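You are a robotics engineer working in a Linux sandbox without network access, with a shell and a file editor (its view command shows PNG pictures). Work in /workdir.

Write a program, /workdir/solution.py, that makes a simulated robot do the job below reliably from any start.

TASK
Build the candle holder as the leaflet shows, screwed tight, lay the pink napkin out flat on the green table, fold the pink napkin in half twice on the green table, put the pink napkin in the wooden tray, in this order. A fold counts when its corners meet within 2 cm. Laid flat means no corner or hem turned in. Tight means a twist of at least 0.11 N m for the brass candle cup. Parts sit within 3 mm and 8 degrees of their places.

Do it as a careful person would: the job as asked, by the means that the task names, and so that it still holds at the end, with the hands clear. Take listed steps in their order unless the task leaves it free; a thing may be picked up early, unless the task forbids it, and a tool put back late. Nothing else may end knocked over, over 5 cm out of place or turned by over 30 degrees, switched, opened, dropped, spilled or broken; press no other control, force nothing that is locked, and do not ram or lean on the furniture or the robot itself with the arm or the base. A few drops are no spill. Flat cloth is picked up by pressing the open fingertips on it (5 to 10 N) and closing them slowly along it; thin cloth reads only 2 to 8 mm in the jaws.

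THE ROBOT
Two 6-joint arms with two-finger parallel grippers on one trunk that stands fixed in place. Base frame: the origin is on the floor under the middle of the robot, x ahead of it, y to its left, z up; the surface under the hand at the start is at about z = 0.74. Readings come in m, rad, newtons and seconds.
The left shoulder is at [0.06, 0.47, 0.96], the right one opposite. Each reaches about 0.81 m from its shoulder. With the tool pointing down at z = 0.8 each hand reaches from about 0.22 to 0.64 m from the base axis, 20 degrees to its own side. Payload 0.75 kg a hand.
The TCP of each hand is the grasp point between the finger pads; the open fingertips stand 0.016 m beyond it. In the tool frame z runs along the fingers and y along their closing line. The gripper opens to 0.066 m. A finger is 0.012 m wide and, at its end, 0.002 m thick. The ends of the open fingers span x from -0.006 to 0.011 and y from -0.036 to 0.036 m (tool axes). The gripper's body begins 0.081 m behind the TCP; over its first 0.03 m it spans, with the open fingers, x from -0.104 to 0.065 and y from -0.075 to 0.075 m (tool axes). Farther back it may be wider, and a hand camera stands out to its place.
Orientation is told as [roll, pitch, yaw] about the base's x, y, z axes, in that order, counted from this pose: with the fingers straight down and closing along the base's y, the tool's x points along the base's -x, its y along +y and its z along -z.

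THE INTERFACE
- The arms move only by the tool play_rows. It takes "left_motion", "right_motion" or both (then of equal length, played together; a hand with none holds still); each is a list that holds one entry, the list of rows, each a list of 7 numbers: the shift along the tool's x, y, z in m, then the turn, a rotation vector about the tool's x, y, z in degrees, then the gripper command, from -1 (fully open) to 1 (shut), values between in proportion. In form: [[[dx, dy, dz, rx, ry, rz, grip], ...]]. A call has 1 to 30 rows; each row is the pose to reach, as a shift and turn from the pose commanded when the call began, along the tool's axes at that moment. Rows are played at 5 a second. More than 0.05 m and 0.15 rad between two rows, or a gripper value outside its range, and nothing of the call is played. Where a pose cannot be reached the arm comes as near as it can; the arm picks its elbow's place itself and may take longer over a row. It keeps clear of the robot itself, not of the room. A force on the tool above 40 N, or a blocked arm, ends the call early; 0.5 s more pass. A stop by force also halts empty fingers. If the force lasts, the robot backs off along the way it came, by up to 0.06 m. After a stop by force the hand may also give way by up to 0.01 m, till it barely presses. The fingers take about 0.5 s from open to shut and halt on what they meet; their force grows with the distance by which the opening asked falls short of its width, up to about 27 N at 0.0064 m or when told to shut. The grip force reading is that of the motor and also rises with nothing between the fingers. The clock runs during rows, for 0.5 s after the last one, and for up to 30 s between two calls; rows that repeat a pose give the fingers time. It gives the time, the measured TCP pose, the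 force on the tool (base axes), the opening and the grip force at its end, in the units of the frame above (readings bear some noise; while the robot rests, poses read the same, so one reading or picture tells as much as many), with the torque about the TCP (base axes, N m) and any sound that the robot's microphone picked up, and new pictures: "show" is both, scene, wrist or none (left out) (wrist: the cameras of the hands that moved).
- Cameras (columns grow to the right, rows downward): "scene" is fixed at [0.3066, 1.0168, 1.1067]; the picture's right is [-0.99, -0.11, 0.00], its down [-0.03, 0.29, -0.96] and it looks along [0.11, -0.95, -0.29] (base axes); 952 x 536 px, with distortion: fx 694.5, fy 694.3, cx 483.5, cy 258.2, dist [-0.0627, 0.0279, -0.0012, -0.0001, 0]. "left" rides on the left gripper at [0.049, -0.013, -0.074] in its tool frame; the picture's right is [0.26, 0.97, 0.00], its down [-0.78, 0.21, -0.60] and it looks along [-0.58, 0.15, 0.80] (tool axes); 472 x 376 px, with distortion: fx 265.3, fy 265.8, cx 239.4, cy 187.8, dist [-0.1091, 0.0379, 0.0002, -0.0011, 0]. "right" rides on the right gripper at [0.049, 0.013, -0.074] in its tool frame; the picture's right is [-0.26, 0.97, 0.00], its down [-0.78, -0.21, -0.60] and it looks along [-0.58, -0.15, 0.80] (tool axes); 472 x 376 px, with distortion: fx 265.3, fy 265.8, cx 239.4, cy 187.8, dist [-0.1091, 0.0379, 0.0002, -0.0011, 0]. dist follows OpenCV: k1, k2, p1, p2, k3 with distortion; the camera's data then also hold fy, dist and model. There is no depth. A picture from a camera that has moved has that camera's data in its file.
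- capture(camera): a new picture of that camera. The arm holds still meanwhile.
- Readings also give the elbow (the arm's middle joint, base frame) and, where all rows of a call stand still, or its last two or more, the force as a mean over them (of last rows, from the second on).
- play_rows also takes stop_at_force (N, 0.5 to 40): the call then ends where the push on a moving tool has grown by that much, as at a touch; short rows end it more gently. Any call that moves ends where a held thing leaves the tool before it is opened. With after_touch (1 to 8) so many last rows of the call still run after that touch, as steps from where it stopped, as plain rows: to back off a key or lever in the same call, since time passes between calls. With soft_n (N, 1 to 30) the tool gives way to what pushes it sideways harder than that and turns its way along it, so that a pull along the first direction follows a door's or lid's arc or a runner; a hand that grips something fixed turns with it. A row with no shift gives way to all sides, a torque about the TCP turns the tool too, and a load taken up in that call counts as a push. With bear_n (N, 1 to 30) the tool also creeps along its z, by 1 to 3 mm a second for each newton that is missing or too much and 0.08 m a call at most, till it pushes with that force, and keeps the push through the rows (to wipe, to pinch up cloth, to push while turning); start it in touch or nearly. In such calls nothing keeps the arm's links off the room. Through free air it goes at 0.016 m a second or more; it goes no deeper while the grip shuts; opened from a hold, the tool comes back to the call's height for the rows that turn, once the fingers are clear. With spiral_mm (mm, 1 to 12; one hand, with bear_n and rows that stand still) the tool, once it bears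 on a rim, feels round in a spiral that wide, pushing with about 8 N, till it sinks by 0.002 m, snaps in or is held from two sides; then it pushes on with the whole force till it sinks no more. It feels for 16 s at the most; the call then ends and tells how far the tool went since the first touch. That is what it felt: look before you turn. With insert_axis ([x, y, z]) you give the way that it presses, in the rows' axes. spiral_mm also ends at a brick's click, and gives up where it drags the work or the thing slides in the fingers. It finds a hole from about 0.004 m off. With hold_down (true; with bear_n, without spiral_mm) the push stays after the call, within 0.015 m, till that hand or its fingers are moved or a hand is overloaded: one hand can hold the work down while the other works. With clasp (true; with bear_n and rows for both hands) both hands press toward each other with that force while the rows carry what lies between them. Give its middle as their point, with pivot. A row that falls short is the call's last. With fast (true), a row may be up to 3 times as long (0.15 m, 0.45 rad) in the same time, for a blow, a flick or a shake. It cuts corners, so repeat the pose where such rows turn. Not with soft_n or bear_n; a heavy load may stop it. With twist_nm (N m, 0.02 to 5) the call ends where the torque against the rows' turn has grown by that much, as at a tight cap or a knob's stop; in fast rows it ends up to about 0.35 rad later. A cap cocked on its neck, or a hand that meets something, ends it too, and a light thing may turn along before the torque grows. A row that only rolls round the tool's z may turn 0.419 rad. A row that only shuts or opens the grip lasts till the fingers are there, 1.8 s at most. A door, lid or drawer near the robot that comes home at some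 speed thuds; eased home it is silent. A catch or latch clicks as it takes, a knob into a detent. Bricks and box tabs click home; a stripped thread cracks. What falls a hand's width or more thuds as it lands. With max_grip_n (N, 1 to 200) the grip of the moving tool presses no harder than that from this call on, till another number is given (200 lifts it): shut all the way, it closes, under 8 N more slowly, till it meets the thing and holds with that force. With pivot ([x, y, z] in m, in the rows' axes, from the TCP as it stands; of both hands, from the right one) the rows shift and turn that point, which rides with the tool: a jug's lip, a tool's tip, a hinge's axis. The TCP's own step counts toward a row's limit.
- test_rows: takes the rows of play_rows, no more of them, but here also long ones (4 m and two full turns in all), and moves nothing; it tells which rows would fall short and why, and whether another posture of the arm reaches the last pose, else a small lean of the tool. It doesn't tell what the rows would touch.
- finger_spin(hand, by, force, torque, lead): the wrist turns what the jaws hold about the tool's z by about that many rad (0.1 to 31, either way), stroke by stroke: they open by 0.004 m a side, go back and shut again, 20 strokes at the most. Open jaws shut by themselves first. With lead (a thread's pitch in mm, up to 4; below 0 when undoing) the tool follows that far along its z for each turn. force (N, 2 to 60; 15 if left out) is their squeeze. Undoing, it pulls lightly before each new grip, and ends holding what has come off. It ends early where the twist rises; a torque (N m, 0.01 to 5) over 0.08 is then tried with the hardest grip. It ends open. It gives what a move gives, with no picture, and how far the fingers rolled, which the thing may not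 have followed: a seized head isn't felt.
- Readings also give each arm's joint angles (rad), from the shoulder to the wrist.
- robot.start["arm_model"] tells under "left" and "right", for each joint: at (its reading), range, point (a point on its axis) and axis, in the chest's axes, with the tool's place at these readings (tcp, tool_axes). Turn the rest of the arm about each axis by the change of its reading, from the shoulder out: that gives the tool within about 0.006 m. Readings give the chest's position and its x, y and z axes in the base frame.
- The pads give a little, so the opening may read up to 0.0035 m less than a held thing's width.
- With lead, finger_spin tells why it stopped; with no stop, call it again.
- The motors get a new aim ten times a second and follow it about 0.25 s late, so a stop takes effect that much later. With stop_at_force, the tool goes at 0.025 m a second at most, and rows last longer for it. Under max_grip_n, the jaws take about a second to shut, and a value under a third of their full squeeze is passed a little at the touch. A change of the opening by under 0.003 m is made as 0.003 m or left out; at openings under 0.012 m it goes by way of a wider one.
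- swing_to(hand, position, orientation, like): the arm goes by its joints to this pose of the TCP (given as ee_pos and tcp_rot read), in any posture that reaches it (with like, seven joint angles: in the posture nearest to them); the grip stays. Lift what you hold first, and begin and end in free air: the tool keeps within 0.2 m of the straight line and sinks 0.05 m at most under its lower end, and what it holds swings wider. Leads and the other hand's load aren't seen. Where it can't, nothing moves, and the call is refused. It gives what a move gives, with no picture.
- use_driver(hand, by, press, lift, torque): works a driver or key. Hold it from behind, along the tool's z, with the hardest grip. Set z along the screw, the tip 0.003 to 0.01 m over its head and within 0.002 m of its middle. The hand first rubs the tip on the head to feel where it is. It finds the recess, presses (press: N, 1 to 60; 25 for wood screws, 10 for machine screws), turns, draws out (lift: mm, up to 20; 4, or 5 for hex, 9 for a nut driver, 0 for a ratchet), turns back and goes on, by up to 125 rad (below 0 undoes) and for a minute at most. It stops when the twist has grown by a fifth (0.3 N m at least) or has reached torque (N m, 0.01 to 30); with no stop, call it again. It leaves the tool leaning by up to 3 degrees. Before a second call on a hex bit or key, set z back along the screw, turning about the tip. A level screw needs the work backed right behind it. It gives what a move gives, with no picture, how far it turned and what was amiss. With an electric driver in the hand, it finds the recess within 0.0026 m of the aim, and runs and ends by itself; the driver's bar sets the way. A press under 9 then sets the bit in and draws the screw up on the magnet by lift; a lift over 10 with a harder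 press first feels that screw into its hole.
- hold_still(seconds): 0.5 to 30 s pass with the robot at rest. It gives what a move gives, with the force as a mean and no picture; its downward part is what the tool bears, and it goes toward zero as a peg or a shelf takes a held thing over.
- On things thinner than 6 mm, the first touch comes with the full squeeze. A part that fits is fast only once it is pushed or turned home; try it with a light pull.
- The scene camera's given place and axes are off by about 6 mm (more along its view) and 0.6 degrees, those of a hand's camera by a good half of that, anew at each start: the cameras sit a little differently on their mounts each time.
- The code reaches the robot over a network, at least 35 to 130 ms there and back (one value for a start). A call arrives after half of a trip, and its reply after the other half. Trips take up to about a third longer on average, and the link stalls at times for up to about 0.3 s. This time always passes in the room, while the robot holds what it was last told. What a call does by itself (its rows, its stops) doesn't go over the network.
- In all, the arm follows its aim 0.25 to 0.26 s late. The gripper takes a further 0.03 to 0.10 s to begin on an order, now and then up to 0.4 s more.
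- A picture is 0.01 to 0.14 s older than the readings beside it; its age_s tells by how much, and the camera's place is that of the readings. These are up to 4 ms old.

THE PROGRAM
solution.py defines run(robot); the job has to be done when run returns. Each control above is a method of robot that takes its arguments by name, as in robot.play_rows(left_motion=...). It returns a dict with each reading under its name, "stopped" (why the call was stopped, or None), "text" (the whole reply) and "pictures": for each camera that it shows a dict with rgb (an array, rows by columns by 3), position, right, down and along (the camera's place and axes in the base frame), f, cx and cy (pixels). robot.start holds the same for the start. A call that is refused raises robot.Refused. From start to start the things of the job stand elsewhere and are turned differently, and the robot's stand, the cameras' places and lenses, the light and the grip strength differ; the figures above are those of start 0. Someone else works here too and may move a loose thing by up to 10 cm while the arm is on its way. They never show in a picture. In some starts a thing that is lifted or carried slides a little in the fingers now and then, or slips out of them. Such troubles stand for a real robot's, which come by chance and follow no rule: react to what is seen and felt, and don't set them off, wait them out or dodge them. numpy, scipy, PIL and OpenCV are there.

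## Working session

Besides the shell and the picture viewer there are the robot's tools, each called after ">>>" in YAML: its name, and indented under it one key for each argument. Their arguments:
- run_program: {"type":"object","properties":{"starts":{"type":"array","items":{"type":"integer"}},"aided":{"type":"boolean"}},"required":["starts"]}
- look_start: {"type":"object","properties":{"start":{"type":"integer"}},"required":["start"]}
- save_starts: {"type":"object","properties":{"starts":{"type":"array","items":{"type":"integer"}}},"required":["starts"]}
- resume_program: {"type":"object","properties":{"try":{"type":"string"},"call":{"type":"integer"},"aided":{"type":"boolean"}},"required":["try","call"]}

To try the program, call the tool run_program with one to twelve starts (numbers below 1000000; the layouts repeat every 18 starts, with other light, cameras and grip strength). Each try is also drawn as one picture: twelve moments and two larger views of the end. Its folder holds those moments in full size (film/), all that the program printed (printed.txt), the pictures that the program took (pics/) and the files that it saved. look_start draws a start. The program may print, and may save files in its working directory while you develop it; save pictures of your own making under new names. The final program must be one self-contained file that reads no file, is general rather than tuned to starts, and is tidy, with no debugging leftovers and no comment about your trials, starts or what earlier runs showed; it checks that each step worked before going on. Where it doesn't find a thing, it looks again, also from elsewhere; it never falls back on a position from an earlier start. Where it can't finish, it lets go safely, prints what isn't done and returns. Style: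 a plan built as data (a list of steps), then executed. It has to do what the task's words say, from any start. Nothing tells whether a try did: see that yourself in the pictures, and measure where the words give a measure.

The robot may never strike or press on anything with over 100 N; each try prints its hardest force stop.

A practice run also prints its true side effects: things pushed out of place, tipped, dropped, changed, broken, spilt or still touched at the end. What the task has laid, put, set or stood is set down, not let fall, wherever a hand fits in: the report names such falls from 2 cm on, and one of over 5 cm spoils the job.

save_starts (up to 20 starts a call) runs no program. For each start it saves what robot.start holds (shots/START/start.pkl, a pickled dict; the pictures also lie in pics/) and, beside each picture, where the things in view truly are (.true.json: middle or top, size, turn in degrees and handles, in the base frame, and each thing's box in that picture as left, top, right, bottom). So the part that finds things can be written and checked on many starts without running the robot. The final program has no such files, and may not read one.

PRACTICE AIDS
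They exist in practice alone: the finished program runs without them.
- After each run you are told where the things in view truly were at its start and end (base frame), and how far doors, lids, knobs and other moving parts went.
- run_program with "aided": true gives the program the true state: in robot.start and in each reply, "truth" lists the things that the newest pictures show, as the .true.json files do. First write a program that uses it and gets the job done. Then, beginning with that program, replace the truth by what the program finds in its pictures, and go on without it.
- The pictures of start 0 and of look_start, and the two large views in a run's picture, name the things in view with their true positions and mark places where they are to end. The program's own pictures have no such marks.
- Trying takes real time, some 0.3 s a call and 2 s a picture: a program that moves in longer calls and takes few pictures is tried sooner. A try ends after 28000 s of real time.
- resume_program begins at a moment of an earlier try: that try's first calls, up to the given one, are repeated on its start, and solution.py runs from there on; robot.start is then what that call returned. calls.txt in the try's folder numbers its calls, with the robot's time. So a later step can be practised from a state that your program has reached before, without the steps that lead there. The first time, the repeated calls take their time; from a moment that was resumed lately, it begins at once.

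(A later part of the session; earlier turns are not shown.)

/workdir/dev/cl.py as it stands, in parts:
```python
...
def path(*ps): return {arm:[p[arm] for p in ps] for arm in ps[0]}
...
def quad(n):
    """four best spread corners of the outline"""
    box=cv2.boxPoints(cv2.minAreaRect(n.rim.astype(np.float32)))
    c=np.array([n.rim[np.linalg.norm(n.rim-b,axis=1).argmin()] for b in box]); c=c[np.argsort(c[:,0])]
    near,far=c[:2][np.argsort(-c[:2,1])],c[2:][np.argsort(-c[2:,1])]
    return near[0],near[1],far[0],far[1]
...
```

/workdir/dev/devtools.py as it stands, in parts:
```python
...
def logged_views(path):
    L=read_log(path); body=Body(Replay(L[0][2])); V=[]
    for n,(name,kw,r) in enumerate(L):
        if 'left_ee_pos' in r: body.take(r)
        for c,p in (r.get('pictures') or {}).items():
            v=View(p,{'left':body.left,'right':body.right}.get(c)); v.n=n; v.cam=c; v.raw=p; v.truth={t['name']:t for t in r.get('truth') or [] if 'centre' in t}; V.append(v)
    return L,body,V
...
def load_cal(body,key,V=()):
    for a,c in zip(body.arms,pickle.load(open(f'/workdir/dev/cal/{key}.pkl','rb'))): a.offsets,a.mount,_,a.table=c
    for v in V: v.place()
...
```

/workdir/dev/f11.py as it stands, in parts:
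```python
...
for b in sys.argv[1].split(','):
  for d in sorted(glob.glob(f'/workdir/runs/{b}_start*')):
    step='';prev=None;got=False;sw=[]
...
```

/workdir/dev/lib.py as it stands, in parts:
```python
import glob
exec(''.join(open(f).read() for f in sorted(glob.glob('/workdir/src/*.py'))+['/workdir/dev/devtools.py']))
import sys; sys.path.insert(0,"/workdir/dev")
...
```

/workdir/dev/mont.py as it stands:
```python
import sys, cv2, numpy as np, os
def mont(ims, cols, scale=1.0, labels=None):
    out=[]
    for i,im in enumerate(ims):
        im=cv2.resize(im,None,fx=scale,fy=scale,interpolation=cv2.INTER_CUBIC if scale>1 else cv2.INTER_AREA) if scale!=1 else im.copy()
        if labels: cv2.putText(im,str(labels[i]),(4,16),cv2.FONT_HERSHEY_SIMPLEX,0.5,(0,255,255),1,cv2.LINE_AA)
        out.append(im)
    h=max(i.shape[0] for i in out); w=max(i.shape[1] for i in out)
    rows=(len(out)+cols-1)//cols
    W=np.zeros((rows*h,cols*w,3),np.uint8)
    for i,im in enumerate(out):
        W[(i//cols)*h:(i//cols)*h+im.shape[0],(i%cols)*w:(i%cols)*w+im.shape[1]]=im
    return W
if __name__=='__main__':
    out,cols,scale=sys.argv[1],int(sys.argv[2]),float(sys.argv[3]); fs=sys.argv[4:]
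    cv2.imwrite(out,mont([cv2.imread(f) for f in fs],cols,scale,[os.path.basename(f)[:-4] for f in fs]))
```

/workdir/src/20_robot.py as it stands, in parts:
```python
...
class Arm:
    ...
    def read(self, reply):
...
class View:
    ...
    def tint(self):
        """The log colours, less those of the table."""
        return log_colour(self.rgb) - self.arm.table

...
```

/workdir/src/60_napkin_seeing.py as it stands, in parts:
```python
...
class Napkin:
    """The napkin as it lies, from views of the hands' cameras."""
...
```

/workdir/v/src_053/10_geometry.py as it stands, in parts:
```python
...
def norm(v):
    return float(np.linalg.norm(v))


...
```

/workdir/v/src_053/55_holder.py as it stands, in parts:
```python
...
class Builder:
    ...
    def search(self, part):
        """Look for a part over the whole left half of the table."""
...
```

View /workdir/v/a.png

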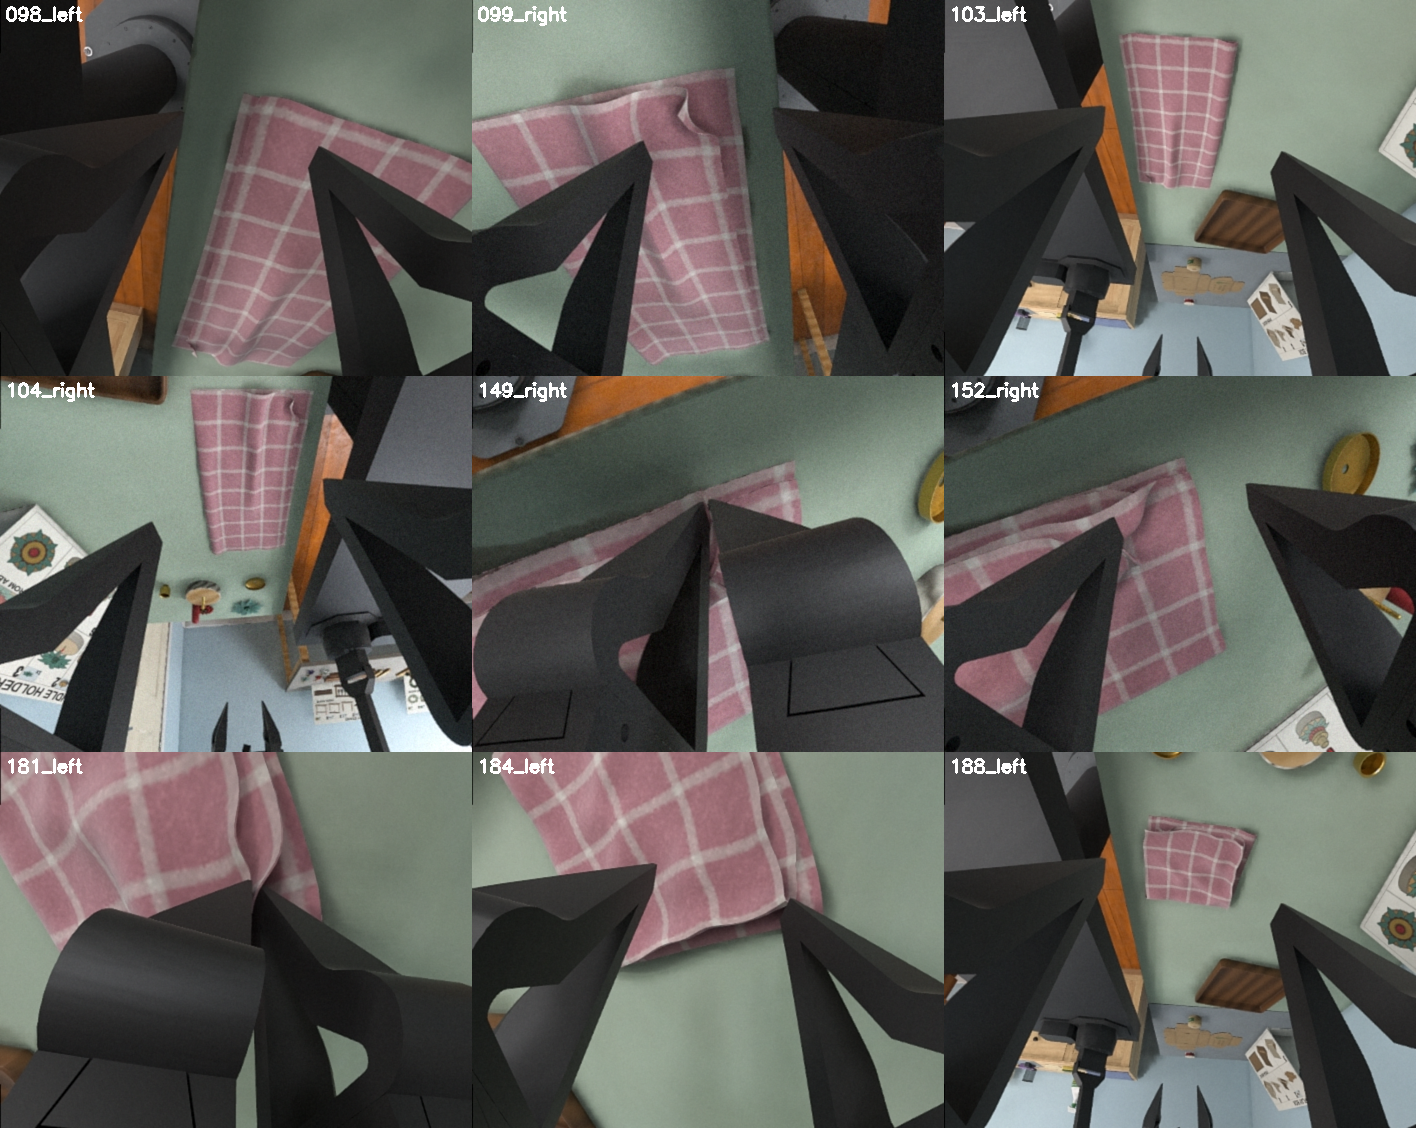

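```bash
cd /workdir; ls runs/054_start4/pics | grep png | sed -n '12,30p' | tr '\n' ' '; python3 - <<'E'
import cv2,numpy as np,glob,re
rows=[]
for s in (4,11):
    L=open(f'runs/054_start{s}/dev.txt').read().split('\n')
    i=next(k for k,l in enumerate(L) if l.startswith('W slid') and 'None' in l)
    n=int(re.search(r'\[(\d+)\]',L[i-1]).group(1))
    fl=[f for f in sorted(glob.glob(f'runs/054_start{s}/pics/*_left.png')) if int(f.split('/')[-1][:3])>=n-1]
    fr=[f for f in sorted(glob.glob(f'runs/054_start{s}/pics/*_right.png')) if int(f.split('/')[-1][:3])>=n-1]
    fs=[fl[1],fl[2],fr[0]]
    ims=[cv2.imread(f) for f in fs]
    for im,f in zip(ims,fs): cv2.putText(im,f'{s} {f[-13:]}',(5,20),0,0.6,(255,255,255),2)
    rows.append(np.hstack(ims))
cv2.imwrite('v/a.png',np.vstack(rows))
E
```

```text
043_scene.png 050_left.png 051_right.png 063_left.png 064_right.png 068_left.png 069_right.png 083_scene.png 085_scene.png 092_left.png 093_right.png 097_left.png 098_right.png 101_left.png 102_right.png 111_left.png 115_left.png 116_scene.png 119_scene.png 
```

View /workdir/v/a.png

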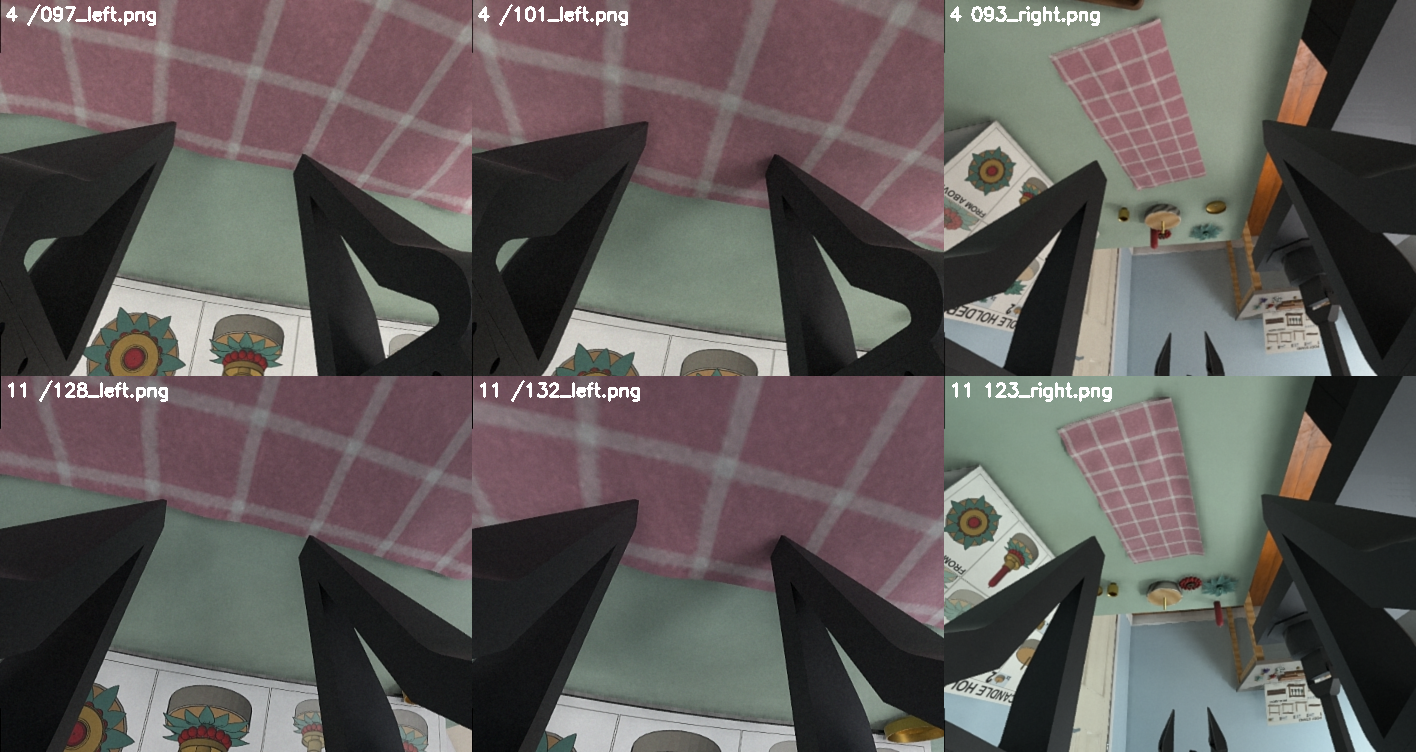

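```bash
cd /workdir; python3 - <<'E'
import cv2,numpy as np,glob,re
rows=[]
for s,n in ((4,105),(11,134)):
    fl=[f for f in sorted(glob.glob(f'runs/054_start{s}/pics/*_left.png')) if int(f.split('/')[-1][:3])>=n]
    fr=[f for f in sorted(glob.glob(f'runs/054_start{s}/pics/*_right.png')) if int(f.split('/')[-1][:3])>=n]
    fs=[fl[0],fl[2],fr[0]]
    ims=[cv2.imread(f) for f in fs]
    for k in (1,2):
        im=ims[k]; m=((im[...,2].astype(int)-im[...,1]>35)&(im[...,0].astype(int)-im[...,1]>5)); y,x=np.median(np.nonzero(m),1).astype(int); y=min(max(y,63),313); x=min(max(x,79),393)
        ims[k]=cv2.resize(im[y-63:y+63,x-79:x+79],(472,376),interpolation=cv2.INTER_CUBIC)
    for im,f in zip(ims,fs): cv2.putText(im,f'{s} {f[-13:]}',(5,20),0,0.6,(255,255,255),2)
    rows.append(np.hstack(ims))
cv2.imwrite('v/a.png',np.vstack(rows))
E
```

```text
(no output)
```

View /workdir/v/a.png

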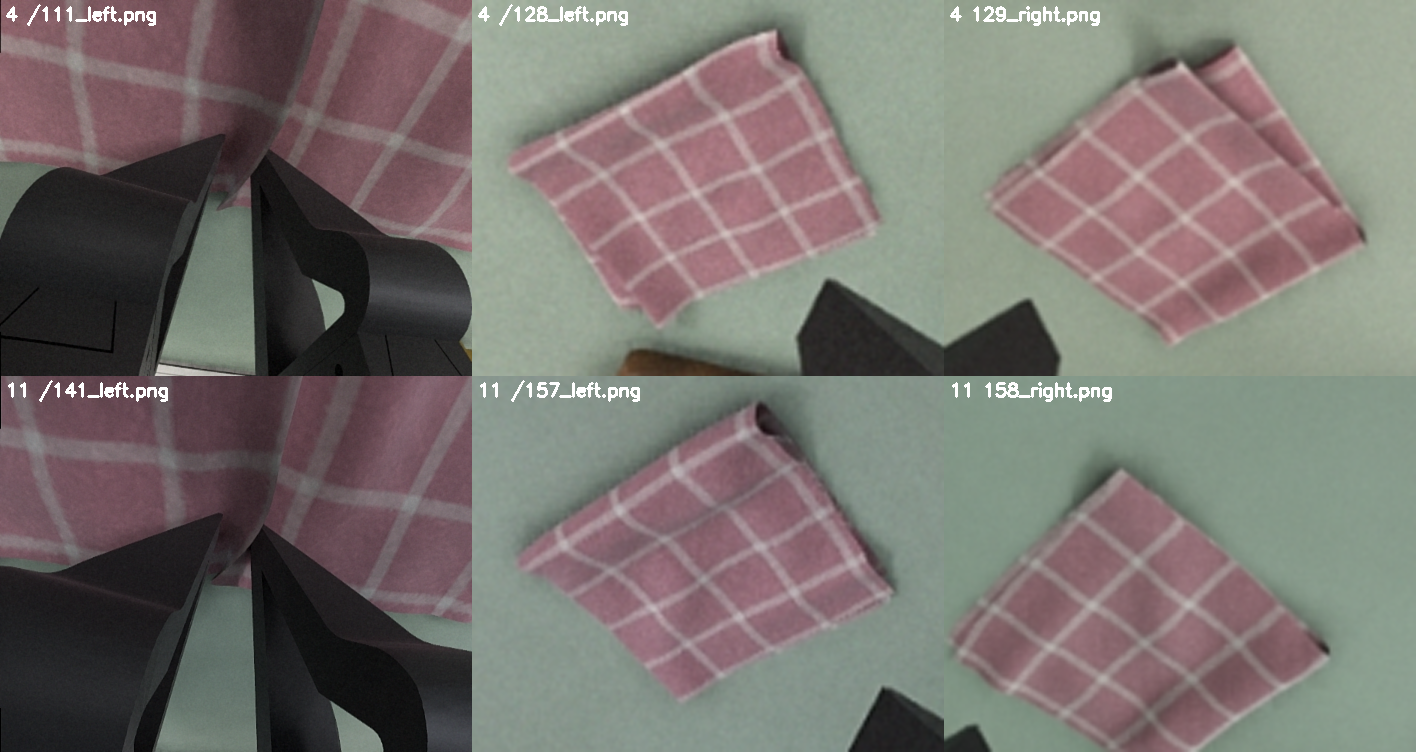

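```bash
cd /workdir; cat dev/lib.py | head -20; cat > dev/w1.py <<'E'
import sys,re,ast; sys.path.insert(0,'/workdir/dev')
from lib import *
prof=[]
for run in ['054_start4','054_start22','054_start11','054_start47','054_start1','054_start130']:
    L,b,V=logged_views('/workdir/runs/'+run); load_cal(b,run.split('start')[1],V)
    for l in open(f'/workdir/runs/{run}/dev.txt'):
        if not l.startswith('LOOK'): continue
        n=int(l.split()[1]); area=float(l.split()[5])
        if area<0.97: continue
        t=np.array(ast.literal_eval(l[l.index('[['):]))/1000
        vs=[v for v in V if v.arm and n-3<v.n<=n]
        nap=Napkin(vs,t[:,:2].mean(0))
        q=np.array([nap.quad[np.linalg.norm(nap.quad-c[:2],axis=1).argmin()] for c in t])
        out=[]
        for a,bb,c,d in ((0,1,3,2),(0,3,1,2)):
            s=np.arange(-0.02,0.3401,0.001)/0.32; w=np.linspace(0.2,0.8,60)
            P=(q[a]+s[:,None]*(q[bb]-q[a]))[:,None]*(1-w)[:,None]+(q[c]+s[:,None]*(q[d]-q[c]))[:,None]*w[:,None]
            red=np.median(nap.map.read(nap.map.tint[...,0],P),1); x=s*320
            inside=x[red>0.12]; lo,hi=inside[0],inside[-1]; y=(x-lo)/(hi-lo)*320
            m=(y>20)&(y<300); ph=np.angle((-(red[m]-red[m].mean())*np.exp(2j*np.pi*y[m]/40)).sum())*40/2/np.pi
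            out.append(round(ph,1)); prof.append(np.interp(np.arange(-5,326),y,red))
        print(run,n,out)
p=np.array(prof)
for k in (0,1): print((p[k::2].mean(0)[:56]*100).round().astype(int).tolist()); print((p[k::2].mean(0)[-56:]*100).round().astype(int).tolist())
E
python3 dev/w1.py
```

```text
import glob
exec(''.join(open(f).read() for f in sorted(glob.glob('/workdir/src/*.py'))+['/workdir/dev/devtools.py']))
import sys; sys.path.insert(0,"/workdir/dev")
from mont import mont
def bgr(x): return np.ascontiguousarray(x[:,:,::-1])
054_start4 53 [np.float64(2.1), np.float64(3.3)]
054_start22 43 [np.float64(3.5), np.float64(3.9)]
054_start22 53 [np.float64(3.2), np.float64(3.4)]
054_start11 82 [np.float64(3.8), np.float64(3.9)]
054_start47 101 [np.float64(3.8), np.float64(5.8)]
054_start47 113 [np.float64(3.0), np.float64(4.3)]
054_start1 68 [np.float64(-4.6), np.float64(4.4)]
054_start1 90 [np.float64(4.5), np.float64(4.0)]
054_start130 43 [np.float64(3.5), np.float64(4.0)]
054_start130 55 [np.float64(2.9), np.float64(3.6)]
054_start130 163 [np.float64(8.4), np.float64(2.5)]
054_start130 175 [np.float64(0.7), np.float64(3.7)]
054_start130 185 [np.float64(2.0), np.float64(3.4)]
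[5, 6, 6, 9, 13, 19, 25, 31, 33, 33, 30, 27, 25, 24, 25, 26, 30, 33, 36, 38, 40, 40, 41, 41, 41, 41, 41, 41, 41, 41, 42, 42, 42, 42, 42, 42, 42, 42, 42, 42, 42, 42, 42, 41, 40, 38, 36, 34, 31, 29, 28, 28, 29, 31, 33, 36]
[41, 41, 41, 40, 39, 37, 35, 32, 29, 28, 27, 28, 29, 31, 34, 37, 39, 40, 41, 42, 42, 42, 42, 42, 42, 42, 42, 41, 41, 41, 40, 40, 40, 39, 39, 39, 39, 39, 39, 39, 39, 38, 37, 36, 33, 30, 26, 23, 21, 18, 15, 12, 8, 6, 5, 4]
[2, 2, 3, 5, 8, 14, 20, 25, 29, 31, 29, 28, 26, 26, 26, 27, 29, 32, 35, 38, 39, 40, 41, 41, 42, 42, 42, 42, 42, 42, 42, 42, 42, 42, 42, 42, 42, 42, 42, 42, 42, 42, 42, 42, 41, 40, 39, 37, 34, 31, 28, 26, 26, 26, 28, 30]
[42, 42, 41, 41, 41, 39, 37, 34, 31, 28, 27, 26, 26, 27, 30, 33, 36, 38, 40, 41, 42, 42, 42, 42, 42, 42, 42, 42, 42, 42, 42, 42, 42, 42, 42, 42, 42, 42, 42, 42, 42, 42, 41, 39, 36, 33, 29, 25, 22, 18, 14, 10, 6, 4, 2, 1]
```

```bash
cd /workdir; for s in 4 22 58 76 112 130 11 47; do awk '/W STEP/{p=/again/} p' runs/054_start$s/dev.txt | grep -E '^LOOK' | sed "s/^/$s /" | cut -c1-200; done; python3 dev/r2.py 054 29 | cut -c1-200 | head -40
```

```text
4 LOOK 109 rt 479 area 0.268 [166. 147. 170. 152.] [223. 226.] [178. 166.] [ 1. 17.  5.  2.] True 0.28 0.76 [[559, -10, 1], [576, 5, 1], [575, -6, 1], [561, -17, 1]]
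22 LOOK 107 rt 496 area 0.26 [164. 158. 153. 153.] [221. 222.] [170. 164.] [2. 6. 0. 9.] True 0.27 0.762 [[547, -9, 1], [554, -14, 3], [552, -11, 2], [550, -19, 1]]
58 LOOK 97 rt 387 area 0.269 [153. 144. 157. 171.] [217. 225.] [168. 177.] [ 8.  5. 11.  1.] True 0.27 0.763 [[546, -20, 1], [559, -23, 7], [556, -40, 2], [553, -43, 1]]
76 LOOK 109 rt 477 area 0.254 [162. 154. 154. 157.] [219. 224.] [166. 163.] [3. 5. 3. 4.] True 0.27 0.754 [[537, -35, 1], [542, -42, 4], [539, -48, 4], [538, -46, 3]]
112 LOOK 119 rt 450 area 0.26 [162. 153. 150. 155.] [218. 221.] [167. 163.] [ 5.  9. 12.  2.] True 0.27 0.758 [[563, -14, 1], [566, -25, 3], [566, -31, 1], [562, -32, 1]]
130 LOOK 111 rt 459 area 0.266 [164. 161. 153. 155.] [220. 228.] [173. 166.] [ 4.  6.  4. 10.] True 0.27 0.755 [[578, 21, 1], [585, 19, 5], [583, 20, 2], [580, 13, 2]]
11 LOOK 136 rt 566 area 0.269 [164. 155. 153. 155.] [222. 222.] [171. 165.] [ 4.  6. 14.  6.] True 0.27 0.762 [[569, 38, 1], [575, 28, 5], [577, 18, 1], [572, 24, 1]]
47 LOOK 167 rt 738 area 0.257 [160. 150. 156. 155.] [220. 220.] [166. 163.] [2. 8. 2. 7.] True 0.27 0.756 [[575, 21, 1], [583, 17, 2], [582, 13, 1], [573, 16, 1]]
054_start29
   33 stretch -> A0.40 175/243/193/110 m65/4/25/8
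   57 sw-1 L315 t0.3 [31,31] r18 F0/0 w2.4/2.4 -> A0.75 311/312/250/238 m10/0/2/10
   76 sw1 L316 t1.3 [34,31] r18 F0/0 w0.0/1.8 ! -> A0.76 299/309/258/231 m20/1/3/12
   99 sw1 L307 t1.3 [31,31] F0/0 w2.1/2.1 -> A0.88 312/254/309/312 m2/0/3/24
   116 sw-1 L317 t1.5 [34,31] F0/0 w2.1/0.0 ! -> A0.88 311/251/306/310 m12/4/8/21
   138 sw1 L319 t-0.0 [31,34] F0/0 w2.1/2.1 -> A0.91 313/261/312/317 m7/4/5/25
   161 sw-1 L323 t-1.4 [31,31] F0/0 w2.1/2.4 -> A0.89 310/288/278/313 m1/5/4/6
   176 sw1 L320 t-0.1 [31,31] F0/0 w0.0/2.1 ! -> A0.89 308/292/278/311 m6/4/6/8
   198 sw1 L318 t-0.1 [31,34] F0/0 w2.1/2.1 -> A0.99 314/313/310/316 m3/5/5/4
```

```bash
cd /workdir; grep -A1 -h 'W in tray' runs/04[3-9]*/dev.txt runs/050*/dev.txt | grep -v '^--' | sed 's/array//g; s/np.float64//g' | cut -c1-200; sed -n '/^def find_tray/,/^class Room/p' src/50_parts_seeing.py; sed -n '/^class Room/,$p' src/50_parts_seeing.py
```

```text
W in tray (([ 0.5653, -0.3864]), -0.20807703702563501) (([ 0.5652, -0.3865]), -0.2089434964862923) 0.003651931869800118
LOOK 149 rt 831 area 0.261 [162. 160. 155. 156.] [221. 226.] [171. 165.] [ 5.  2.  7. 12.] True 0.26 0.775 [[545, -300, 15], [549, -296, 9], [534, -287, 13], [535, -288, 6]]
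W in tray (([ 0.512, -0.268]), -0.23427788162010707) (([ 0.5119, -0.268 ]), -0.23228650291500033) 0.02544062431950299
LOOK 202 rt 1159 area 0.238 [159. 157. 142. 151.] [220. 210.] [165. 161.] [ 8.  3.  3. 11.] True 0.24 0.769 [[457, -186, 7], [455, -201, 10], [458, -189, 8], [461, -187, 7]]
W in tray (([ 0.565 , -0.3861]), -0.21109453169874928) (([ 0.5649, -0.3862]), -0.2109544494254111) 0.014524746545826195
LOOK 180 rt 910 area 0.238 [158. 158. 136. 155.] [217. 213.] [163. 165.] [15.  3.  3.  4.] True 0.24 0.77 [[526, -296, 6], [521, -304, 11], [528, -295, 6], [538, -311, 8]]
def find_tray(views, centre, colours=(is_wood,)):
    """The tray's centre and heading, if all of it shows in these colours near a place; else None."""
    top = Map(views, centre, 0.32, TRAY_RIM, 0.002)
    wood = np.any([top.anywhere(colour) for colour in colours], 0) & ~top.anywhere(is_table)
    wood = grown(grown(grown(wood, 2), -10), 8)
    if wood.any():
        centre, angle, sizes = fit_rectangle(top.outline(wood))
        if np.abs(sizes - TRAY).max() < 0.025:
            return centre, angle
    return None


class Room:
class Room:
    """What stands where on the table."""

    def __init__(self, views, spots):
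        self.map = Map(views, (0.5, 0.05), 0.6, step=0.004)
        self.leaflet = find_leaflet(spots)
        self.tray = find_tray(views, (0.5, -0.32))
        self.edge = cv2.convexHull(self.map.outline(grown(grown(self.map.anywhere(is_table), -3), 3)).astype(np.float32))
        self.places, self.built = {}, []
        for part in PARTS:
            self.places[part] = find_part(views, part, (0.48, 0.25), 0.36, 0.003, others=self.others(part))[0]
        bare = self.map.anywhere(is_table)
        for part, xy in self.places.items():
            bare |= np.linalg.norm(self.map.xy - xy, axis=-1) < part.radius + 0.012
        self.space = cv2.distanceTransform(grown(grown(bare, 2), -2).astype(np.uint8), cv2.DIST_L2, 5) * self.map.step

    def things(self, but=None):
        """The place, radius and height of each loose part and of the holder as far as it is built."""
        things = [(self.places[part], part.radius, part.height) for part in PARTS if part not in self.built + [but]]
        if but not in self.built:
            things += [(self.places[FOOT], part.radius, part.seat + part.height) for part in self.built]
        return things

    def others(self, part):
        """The place, radius and height of the things that a part could be mistaken for."""
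        alike = [other for other in self.places if other.colour is part.colour and other is not part]
        return [(self.places[FOOT], other.radius, other.seat + other.height) if other in self.built
                else (self.places[other], other.radius, other.height) for other in alike]

    def boxes(self, but=None):
        """Boxes round all that the hands must keep off."""
        boxes = [slab(xy, 0, (0.9 * radius, 0.9 * radius), height) for xy, radius, height in self.things(but)]
        if self.tray:
            boxes.append(slab(*self.tray, (TRAY / 2, TRAY / 2), TRAY_RIM))
        return boxes + [self.leaflet] * (self.leaflet is not None)

    def clearance(self, centre, angle, half):
        """The room round a rectangle on the table, up to the nearest thing and up to the table's edge."""
        corners = centre + np.array([(1, 1), (1, -1), (-1, 1), (-1, -1)]) * half @ turn(UP * angle)[:2, :2].T
        return (min(slab(centre, angle, half, 0.02).gap(box) for box in self.boxes()),
                min(cv2.pointPolygonTest(self.edge, tuple(corner), True) for corner in corners))

    def within_tray(self, places):
        """How far inside the tray's outline these places stay."""
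        return TRAY / 2 - np.abs((places - self.tray[0]) @ turn(UP * self.tray[1])[:2, :2]).max()

    def floor_at(self, xy, closing):
        """The height of the table or the tray's floor under open fingers, or None if something is in their way."""
        if self.tray and self.within_tray(xy + np.outer([-0.027, 0.027], toward(closing))) > 0.018:
            return TRAY_FLOOR
        return 0.0 if min(self.clearance(xy, closing, (0.027, 0.007))) > 0.003 else None

    def free_spots(self, arm, part, radius, liking):
        """The spots in easy reach, with this much room round them, that a function of places likes best."""
        xy = self.map.xy[::3, ::3][self.space[::3, ::3] > radius + 0.012]
        far = np.linalg.norm(xy - arm.shoulder[:2], axis=1)
        room = np.where((far > 0.27) & (far < 0.53) & (xy[:, 0] > 0.29), 0.03, 0)
        for place, own, _ in self.things(part):
            room = np.minimum(room, np.linalg.norm(xy - place, axis=1) - own - radius)
        if self.leaflet:
            above = np.c_[xy, np.full(len(xy), TABLE_Z + 0.16)]
            room = np.minimum(room, Box(above, np.eye(3), (0.115, 0.115, 0.04)).gap(self.leaflet))
        order = np.argsort(np.maximum(far - 0.46, 0) - liking(xy) - 3 * room)
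        if not (room > 0.008).any():
            raise Failed("there is no room for the " + part.name)
        return xy[order[room[order] > 0.008][:60]]
```

```bash
cd /workdir; cat src/55_holder.py
```

```text
# --------------------------------------------------------------------------------------------
# Building the candle holder
# --------------------------------------------------------------------------------------------

class Builder:
    """The left hand's work on the candle holder."""

    def __init__(self, body, room):
        self.body, self.room, self.arm = body, room, body.left
        self.held = None        # the part in the fingers
        self.middle = None      # the middle of its underside, in tool axes
        self.axis = None        # and its axis
        self.level = 0.0        # how much higher than it is the holder's place feels to the hand

    def go(self, *path, **options):
        return self.body.go(self.arm, *path, **options)

    def over(self, xy, height, rot):
        """The pose near this orientation that has the fingertips at this height over a place."""
        return self.arm.reaching(at(xy, height), rot) or (at(xy, height) - TIP * rot[:, 2], rot)

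    def fly(self, pose, **options):
        """Take the empty hand over everything on the table to a pose."""
        height = max(height for _, _, height in self.room.things()) + 0.035
        here = self.arm.pose
        if norm(pose[0][:2] - here[0][:2]) > 0.02 or norm(turn_of(pose[1] @ here[1].T)) > 0.3:
            if self.arm.tip[2] < TABLE_Z + height - 0.01:
                self.go(self.over(self.arm.tip, height, here[1]))
            self.body.travel({self.arm: raised(pose, max(0, TABLE_Z + height + TIP - pose[0][2]))}, **options)
        self.go(pose, **options)

    def crowding(self, part, pos, rot):
        """For poses with the fingers round a part: how hemmed in the hand is; infinite where it cannot go."""
        arm = self.arm
        outward = 0.015 * unit((pos - arm.shoulder) * [1, 1, 0])
        hand = [hand_box((pos, rot)), Box(pos + rot @ [0.003, 0, 0], rot, (0.012, part.gap / 2 + 0.008, TIP)),
                Box(pos + rot @ [0, 0, -0.05], rot, (0.03, part.gap / 2 + 0.022, 0.034))]
        open_to_it = arm.reaches(pos, rot) & arm.reaches(pos + outward + 0.04 * UP, rot) & (hand[0].gap(TABLE) > 0)
        cost = np.where(open_to_it, 0.1 * arm.wrist(pos, rot)[:, 5] ** 2, np.inf)
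        for box in self.room.boxes(part):
            cost += 400 * np.maximum(0.012 - np.min([own.gap(box) for own in hand], 0), 0)
        return cost

    def grasp_pose(self, part, xy, view=None):
        """The most upright pose that has the fingertips down round a standing part, clear of its neighbours."""
        yaws, leans = np.meshgrid(np.radians(np.arange(-90, 91, 10)), np.arange(-10, 17) * 0.05)
        rot = np.array([attitude(self.arm.bearing(xy) + yaw, lean) for yaw, lean in zip(yaws.flat, leans.flat)])
        pos = at(xy, part.ledge + 0.005) - rot @ [0.001, 0, TIP - 0.005]
        cost = self.crowding(part, pos, rot) + 6 * np.abs(leans).ravel()
        if view and part.ledge == 0:
            tips = [at(xy) + rot @ [x, y * part.gap / 2, 0] for x in (-0.008, 0, 0.012) for y in (-1.1, -0.9, 0.9, 1.1)]
            cost += 3 * view.sample(is_cloth(view.tint).astype(np.float32), np.array(tips)).mean(0)
        return cheapest(cost, pos, rot, "the " + part.name + " is out of reach")

    def search(self, part):
        """Look for a part over the whole left half of the table."""
        views = []
        for x, y, yaw in ((0.28, 0.40, -0.3), (0.42, 0.42, -1.0), (0.42, 0.25, -0.2), (0.30, 0.18, -0.6), (0.36, 0.05, 0.2)):
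            self.fly(self.over((x, y), 0.22, attitude(yaw)), grip=-1)
            views.append(self.body.view(self.arm))
        xy, fit = find_part(views, part.patch, (0.48, 0.22), 0.38, 0.003, others=self.room.others(part))
        say("W search", part.name, xy, fit)
        if fit < 0.3:
            raise Again("the " + part.name + " is not to be seen")
        self.room.places[part] = xy

    def sight(self, part):
        """Hover over a part until it is seen standing right under the hand. Returns the pose to take it in."""
        view, others = None, self.room.others(part)
        for _ in range(8):
            xy = self.room.places[part]
            rot = self.grasp_pose(part, xy, view)[1]
            self.fly(self.over(xy, 0.11, rot), grip=-1)
            view = self.body.view(self.arm)
            found, fit = find_part([view], part.patch, xy, 0.015, others=others)
            if fit < 0.5:
                found, fit = find_part([view], part.patch, xy, 0.12, 0.002, others=others)
            axis = UP
            if fit > 0.35 and part.profile:
                found, axis, fit = find_stance(view, part, found, others)
            say("W sight", part.name, found, axis[2], round(fit, 2), true_of(self.body, part) - np.r_[found, 0])
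            if fit < 0.35:
                self.search(part)
                continue
            self.room.places[part] = found
            pose = self.grasp_pose(part, found, view)
            if norm(found - xy) < 0.012 and axis[2] == 0:
                self.stand_up(part, found, axis)
            elif norm(found - xy) < 0.012 and norm(turn_of(pose[1] @ rot.T)) < 0.4:
                return pose
        raise Again("the " + part.name + " is not where it was seen")

    def sink(self, pose, heights):
        """Come down to a pose by these heights over it, mending the hand's drift at each."""
        for height in heights:
            self.body.follow({self.arm: [between(self.arm.pose, raised(pose, height), 0.6), raised(pose, height)]})
        for _ in range(3):
            if norm((pose[0] - self.arm.pos)[:2]) > 0.0009:
                self.body.follow({self.arm: [raised(pose, heights[-1])]})

    def shut(self, part):
        """Shut the fingers on a part. Tells whether it is in them; if not, they open again."""
        arm = self.arm
        self.body.still([arm], [grip_for(width) for width in np.linspace(arm.width, part.width - 0.003, 4)[1:]] + [1])
        say("W grip", part.name, arm.width, arm.force)
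        if not -0.005 < arm.width - part.width < 0.003:
            self.body.still([arm], [grip_for(part.gap)])
            return False
        self.held = part
        return True

    def close_on(self, part, pose, above, hold, foot, axis):
        """From above a pose, feel for its ledge with the fingertips, rise by hold and grip the part."""
        arm, body = self.arm, self.body
        body.still([arm], [grip_for(part.gap)])
        self.sink(pose, [above - 0.005])
        self.go(raised(pose, 0.003), speed=0.05)
        body.follow({arm: [raised(pose, -0.001)] * 2}, press=2.0)
        level = arm.pos[2] - pose[0][2]
        say("W touch", part.name, arm.pos - pose[0], arm.force)
        if level > 0.007:
            self.go(raised(pose, above))
            raise Again("a finger came down on something beside the " + part.name)
        body.follow({arm: [raised(pose, level + hold * share) for share in (0, 0.4, 0.8, 1, 1, 1)]})
        if hold > 0.005:
            body.settle({arm: raised(pose, level + hold)}, within=0.0015, tries=2)
        self.note_hold(foot + level * UP, axis)
        if not self.shut(part):
            raise Again("the " + part.name + " is not in the fingers")

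    def note_hold(self, foot, axis):
        """Note how a part with this underside and axis sits between the fingers."""
        self.axis = unit(self.arm.rot.T @ axis * [1, 0, 1])
        self.middle = self.arm.rot.T @ (foot - self.arm.pos) * [1, 0, 1]

    def take(self, part):
        """Find a part and grip it where it stands."""
        pose, seen = self.sight(part), self.room.places[part]
        above = part.height - part.ledge + 0.012
        self.go(raised(pose, above), grip=-1)
        view = self.body.view(self.arm)
        xy, fit = find_stance(view, part, seen, self.room.others(part))[::2] if part.profile else find_part([view], part, seen, 0.012)
        say("W near", part.name, xy, round(fit, 2), xy - seen, true_of(self.body, part) - np.r_[xy, 0])
        if fit < 0.3 or norm(xy - seen) > 0.008:
            raise Again("the " + part.name + " has moved")
        self.close_on(part, (pose[0] + np.r_[xy - seen, 0], pose[1]), above, part.hold - part.ledge, at(xy), UP)
        if part is CUP:
            self.centre_grip()

    def centre_grip(self):
        """Grip the part anew where it stands, if it sits so near an edge of the pads that it could spring out."""
        arm, part, seen = self.arm, self.held, self.see_held()
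        off, foot = (seen - self.middle)[0], arm.pos + arm.rot @ seen
        if abs(off) > 0.003:
            self.held = None
            self.body.still([arm], [grip_for(part.gap)])
            self.body.settle({arm: (arm.pos + off * arm.rot[:, 0] * [1, 1, 0], arm.rot)}, tries=2)
            self.note_hold(foot, UP)
            if not self.shut(part):
                raise Again("the " + part.name + " is not in the fingers")

    def stand_up(self, part, xy, axis):
        """Grip a part that has fallen over aslant from its top end, and set it down upright.

        Where the wrist cannot lean that way, grip it from above and only lay it crosswise to the arm.
        """
        arm = self.arm
        ways = [(way, lean) for way in (1, -1) for lean in (0, 0.65, 0.7, 0.75, 0.8, 0.85, 0.9, 0.95)]
        rot = np.array([attitude(heading(-way * axis), way * lean) for way, lean in ways])
        grasp = at(xy, part.radius) + axis * (part.hold + 0.005 - part.height / 2)
        lowest = np.minimum(0.008 * rot[:, 2, :1], -0.002 * rot[:, 2, :1])
        pos = grasp - rot[:, :, 2] * (TIP + (part.radius + lowest) / rot[:, 2, 2:])
        cost = self.crowding(part, pos, rot) + [4 * abs(lean - 0.8 - 0.1 * way) for way, lean in ways]
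        pose = cheapest(cost, pos, rot, "the " + part.name + " lies out of reach")
        self.fly(raised(pose, 0.045), grip=-1)
        seen, pointing, fit = find_stance(self.body.view(arm), part, xy, self.room.others(part))
        say("W lying", part.name, seen, pointing, fit, seen - xy, pose[1][:, 2])
        if norm(seen - xy) > 0.01 or pointing @ axis < 0.9:
            raise Again("the " + part.name + " does not lie as it seemed to")
        self.close_on(part, (pose[0] + np.r_[seen - xy, 0], pose[1]), 0.045, 0.0005, at(seen, part.radius) - axis * part.height / 2, axis)
        if pose[1][2, 2] < -0.99:
            spot = self.spots_near(part)[0]
            crosswise = arm.pos[2] * UP + np.r_[spot, 0], attitude(arm.bearing(spot) + math.copysign(math.pi / 2, arm.q[5]))
            height = max(height for _, _, height in self.room.things(part)) + 0.015
            self.carry(raised(arm.pose, height), raised(crosswise, height), crosswise, speed=0.1)
            self.room.places[part] = spot
            self.let_go()
        else:
            self.put_aside()

    def held_at(self):
        return self.arm.pos + self.arm.rot @ self.middle

    def see_held(self):
        """Where the held part seems to sit in the fingers, in tool axes."""
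        thought = self.held_at()
        xy, fit = find_part([self.body.view(self.arm)], self.held, thought, 0.012, 0.0004, thought[2] - TABLE_Z)
        say("W hand", self.held.name, self.arm.rot.T @ np.r_[xy - thought[:2], 0], round(fit, 2))
        if fit < 0.3:
            raise Again("the " + self.held.name + " sits askew in the fingers")
        return self.middle + self.arm.rot.T @ np.r_[xy - thought[:2], 0] * [1, 0, 1]

    def holding(self, xy, base, yaw):
        """The pose that has the held part upright, with its underside at this height over a place."""
        rot = attitude(yaw)
        swing = np.cross(rot @ self.axis, UP)
        rot = turn(unit(swing) * math.asin(norm(swing))) @ rot
        return at(xy, base) - rot @ self.middle, rot

    def check_held(self):
        if self.arm.width < self.held.width - 0.005:
            part, self.held = self.held, None
            self.room.places[FOOT if part in self.room.built else part] = self.held_at()[:2]
            raise Again("the " + part.name + " has slipped out")

    def carry(self, *path, **options):
        """Move with the held part, and make sure that it is still there."""
        for _ in range(3):
            stopped = self.go(*path, **options)
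            self.check_held()
            if not stopped:
                return
            path = path[-1:]
        raise Again("the arm is held up")

    def bring(self, xy, base, yaw):
        """Carry the held part over whatever is in the way, to a height over a place."""
        arm, part, start = self.arm, self.held, self.held_at()
        radius = COLLAR.radius if part in self.room.built else max(part.radius, 0.045)
        line = np.linspace(start[:2], xy, 30)
        height = max([0.012] + [height + 0.012 for place, own, height in self.room.things(part)
                                if np.linalg.norm(line - place, axis=1).min() < own + radius])
        path = [self.holding(start, height, yaw_of(arm.rot)), self.holding(xy, height, yaw)]
        if (arm.rot @ self.axis)[2] > 0.9 and arm.follows(*path):
            self.carry(path[0], speed=0.08)
            self.carry(path[1], self.holding(xy, base, yaw), speed=0.15)
            return
        height = max(height for _, _, height in self.room.things()) + 0.04
        self.carry(raised(arm.pose, height), speed=0.1)
        self.body.travel({arm: self.holding(xy, height, yaw)}, speed=0.15)
        self.check_held()
        self.carry(self.holding(xy, height, yaw), self.holding(xy, base, yaw), speed=0.1)

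    def let_go(self):
        """Open the fingers a little and lift them off the part."""
        arm, part = self.arm, self.held
        self.body.follow({arm: [arm.pose] * 2})
        self.body.still([arm], [grip_for(width) for width in np.linspace(part.width, part.gap, 3)])
        self.held = None
        self.go(raised(arm.pose, part.height - part.hold + 0.015), speed=0.08)

    def put(self, spots):
        """Set the held part down at one of these spots, the earlier the better. Returns the table's felt height."""
        arm, part = self.arm, self.held
        yaws = np.radians(np.arange(-180, 180, 20))
        poses = [self.holding(xy, 0, arm.bearing(xy) + yaw) for xy in spots for yaw in yaws]
        pos, rot = map(np.array, zip(*poses))
        cost = self.crowding(part, pos, rot) + 0.03 * np.repeat(np.arange(len(spots)), len(yaws))
        pos, rot = cheapest(cost + 0.1 * np.abs(arm.wrist(pos, rot)[:, 5] - arm.q[5]), pos, rot, "no free spot is in reach")
        xy, yaw = (pos + rot @ self.middle)[:2], yaw_of(rot)
        self.bring(xy, 0.012, yaw)
        self.carry(self.holding(xy, 0.002, yaw), speed=0.03)
        self.body.follow({arm: [self.holding(xy, -0.002, yaw)] * 2}, press=2.0)
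        place = self.held_at()
        say("W put", part.name, place, arm.force, rot[:, 2])
        self.room.places[FOOT if part in self.room.built else part] = place[:2]
        self.let_go()
        return place[2] - TABLE_Z

    def spots_near(self, part):
        here, radius = self.held_at()[:2], COLLAR.radius if part in self.room.built else max(part.radius, 0.045)
        return self.room.free_spots(self.arm, part, radius, lambda xy: -np.linalg.norm(xy - here, axis=1))

    def put_aside(self):
        self.put(self.spots_near(self.held))

    def sites(self, part):
        """Spots for the holder: as far from the napkin's side of the table as there is room."""
        here = self.room.places[FOOT]
        return self.room.free_spots(self.arm, part, COLLAR.radius, lambda xy: xy[:, 1] - 0.25 * np.linalg.norm(xy - here, axis=1))

    def set_foot(self):
        self.take(FOOT)
        self.level = self.put(self.sites(FOOT))
        self.room.built.append(FOOT)

    def find_stud(self, part):
        """Find the stud by a part on it, from opposite sides so that the errors of the views cancel."""
        arm, base = self.arm, part.seat + self.level
        for _ in range(3):
            xy, views = self.room.places[FOOT], []
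            self.fly(self.over(xy, max(0.105, base + part.height + 0.02), attitude(arm.bearing(xy) + math.pi / 2)), grip=-1)
            for swing in (0, math.pi):
                if swing:
                    self.body.roll(arm, swing)
                views.append(self.body.view(arm))
            (a, fit_a), (b, fit_b) = (find_part([view], part, xy, 0.02, 0.0005, base) for view in views)
            say("W stack", part.name, (a + b) / 2, a - b, round(min(fit_a, fit_b), 2), true_of(self.body, part) - np.r_[(a + b) / 2, 0])
            if min(fit_a, fit_b) > 0.5 and norm(a - b) < 0.008 and norm(a + b - 2 * xy) < 0.025:
                self.room.places[FOOT] = (a + b) / 2
                return True
            xy, fit = find_part(views, part, xy, 0.13, 0.002, base)
            if fit < 0.4 or part not in self.room.built:
                return False
            self.room.places[FOOT] = xy
        return False

    def look_at_holder(self):
        """Find the holder anew, by the uppermost of its broad parts."""
        if not self.find_stud([part for part in self.room.built if not part.profile][-1]):
            raise Again("the holder is not to be seen")

    def holder_is_below(self):
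        """Whether the holder shows past the held part."""
        part, covers = (COLLAR, (is_red, is_brass)) if COLLAR in self.room.built else (FOOT, (is_teal,))
        xy, fit = find_part([self.body.view(self.arm)], part, self.room.places[FOOT], 0.01, 0.002, part.seat + self.level, covers)
        say("W check", xy - self.room.places[FOOT], round(fit, 2))
        return fit > 0.25

    def over_stud(self, part):
        return norm(self.room.places[part] - self.room.places[FOOT]) < 0.01

    def enter(self, part, rim):
        """Take a part to the holder and start it over the stud's top or into the cup's mouth, at the height rim."""
        arm, body = self.arm, self.body
        self.take(part)
        if self.axis[2] > -0.999:
            self.put_aside()
            self.take(part)
        seen = self.see_held()
        if part is not CANDLE:      # too little of it shows between the fingers
            self.middle = seen
        xy, start, rim = self.room.places[FOOT], self.held_at()[:2], rim + self.level
        yaw = arm.bearing(xy)
        self.bring(xy + min(0.11, norm(start - xy)) * unit(start - xy), rim + 0.02, yaw)
        if norm(self.see_held() - seen) > (0.009 if part is CANDLE else 0.003):
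            raise Again("the " + part.name + " has shifted in the fingers")
        self.carry(self.holding(xy, rim + 0.02, yaw), speed=0.12)
        if not self.holder_is_below():
            raise Again("the holder has moved")
        pose = self.holding(xy, rim, yaw)
        self.sink(pose, [0.012, 0.007, 0.004])
        self.check_held()
        body.view(arm)
        say("W above", "true off", true_of(body, part) - true_of(body, FOOT) - np.r_[self.held_at()[:2] - xy, self.held_at()[2] - TABLE_Z - self.level], "believed", self.held_at() - at(xy, rim))
        self.carry(raised(pose, -0.006), speed=0.02, rest=1)
        say("W tried", self.held_at() - at(xy, rim), arm.force)
        if self.held_at()[2] > TABLE_Z + rim - 0.003:
            body.still([arm], [1] * 5, bear_n=5, spiral_mm=4)
            say("W spiral", self.held_at() - at(xy, rim), arm.force)
        off = self.held_at() - at(xy, rim)
        if off[2] > -0.003 or norm(off[:2]) > 0.009 or (part is CUP and off[2] < -0.011):
            self.carry(raised(pose, 0.025), speed=0.05)
            raise Again("the " + part.name + " does not go on")

    def seat(self, part, rim):
        """Put a part on the holder, lower it until it rests, and see that it sits there."""
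        if not self.over_stud(part):
            self.enter(part, rim)
            xy, yaw = self.held_at()[:2], yaw_of(self.arm.rot)
            self.carry(self.holding(xy, part.seat + self.level + 0.002, yaw), speed=0.04)
            self.body.follow({self.arm: [self.holding(xy, part.seat + self.level - 0.001, yaw)] * 2}, press=2.0)
            level = self.held_at()[2] - TABLE_Z - part.seat
            say("W seat", part.name, round(level - self.level, 4), round(level, 4), self.arm.force)
            if level - self.level > 0.006:
                self.carry(self.holding(xy, rim + self.level + 0.025, yaw), speed=0.04)
                raise Again("the " + part.name + " does not come to rest in its place")
            self.room.places[FOOT] = self.room.places[part] = self.held_at()[:2]
            self.level = level
            self.let_go()
        if not self.find_stud(part):
            self.search(part)
            raise Again("the " + part.name + " is not in its place")
        self.room.built.append(part)

    def thread(self, part):
        self.seat(part, FOOT.height)

    def stand_candle(self):
        self.seat(CANDLE, CUP.seat + CUP.height)

    def bear_down(self, force):
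        self.body.follow({self.arm: [self.arm.pose] * 2}, press=force)

    def grip_cup(self, xy):
        """With open fingers round the cup on its stud, take hold of it well above the dish."""
        pose = at(xy, self.level + CUP.seat + 0.002 + CUP.hold + TIP), attitude(yaw_of(self.arm.rot))
        self.body.settle({self.arm: pose}, tries=2)
        if self.shut(CUP):
            return
        self.look_at_holder()
        if norm(self.room.places[FOOT] - xy) > 0.008:
            self.room.places[CUP] = self.room.places[FOOT]
            raise Again("the holder has moved")
        self.search(CUP)
        raise Again("the candle cup has left the stud")

    def screw_cup(self):
        """Screw the cup down, bearing on it so that the foot does not turn along, until the twist is high."""
        arm, body, turned, slipped = self.arm, self.body, 0.0, 0
        if self.over_stud(CUP):
            xy = self.room.places[FOOT]
            self.fly(self.over(xy, 0.105, attitude(arm.bearing(xy))), grip=grip_for(CUP.gap))
            self.grip_cup(xy)
            turned = 8.0
        else:
            self.enter(CUP, FOOT.height)
        for _ in range(18):
            if arm.q[5] < -1.7:
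                self.held, xy = None, arm.pos[:2]
                self.room.places[FOOT] = self.room.places[CUP] = xy
                self.bear_down(0)
                body.still([arm], [grip_for(CUP.width + 0.01)] * 2)
                body.roll(arm, arm.q[5] - 2.6)
                self.grip_cup(xy)
            self.bear_down(6 if turned < 17 else 9)
            before = arm.q[5]
            stopped = body.roll(arm, min(2.2, arm.q[5] + 2.1), 0.12, twist_nm=0.08)
            turned += before - arm.q[5]
            body.view(arm)
            say("W turn", round(turned, 2), arm.torque[2], arm.force[2], round(arm.tip[2] - TABLE_Z, 4), true_of(body, CUP), [body.robot.truth[n]["yaw"] for n in ("birch foot", "brass candle cup")])
            if stopped and turned > 8:
                self.bear_down(10)
                stopped = body.roll(arm, 0.45, 0.03, twist_nm=0.16)
                body.view(arm)
                say("W tight", bool(stopped), arm.torque[2], arm.force[2], [body.robot.truth[n]["yaw"] for n in ("birch foot", "brass candle cup")])
                slipped += turned > 17
                if (stopped or slipped == 3) and abs(arm.width - CUP.width) < 0.005:
                    break
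        else:
            self.let_go()
            raise Failed("the candle cup does not get tight")
        self.bear_down(0)
        self.room.places[FOOT] = arm.pos[:2]
        self.room.built.append(CUP)
        self.note_hold(at(arm.pos, self.level), UP)

    def clear_holder(self):
        """Move the holder by its cup if that leaves more room for the napkin, and let go of it."""
        if self.held:
            sites = self.sites(CUP)
            if sites[0][1] > self.room.places[FOOT][1] + 0.03:
                self.level = self.put(sites)
            else:
                self.let_go()
        self.look_at_holder()

    def recover(self):
        """After a mishap, set down what is held and make sure where the holder stands."""
        if self.held:
            self.put_aside()
        if self.room.built and not any(self.over_stud(part) for part in PARTS if part not in self.room.built):
            self.look_at_holder()
```

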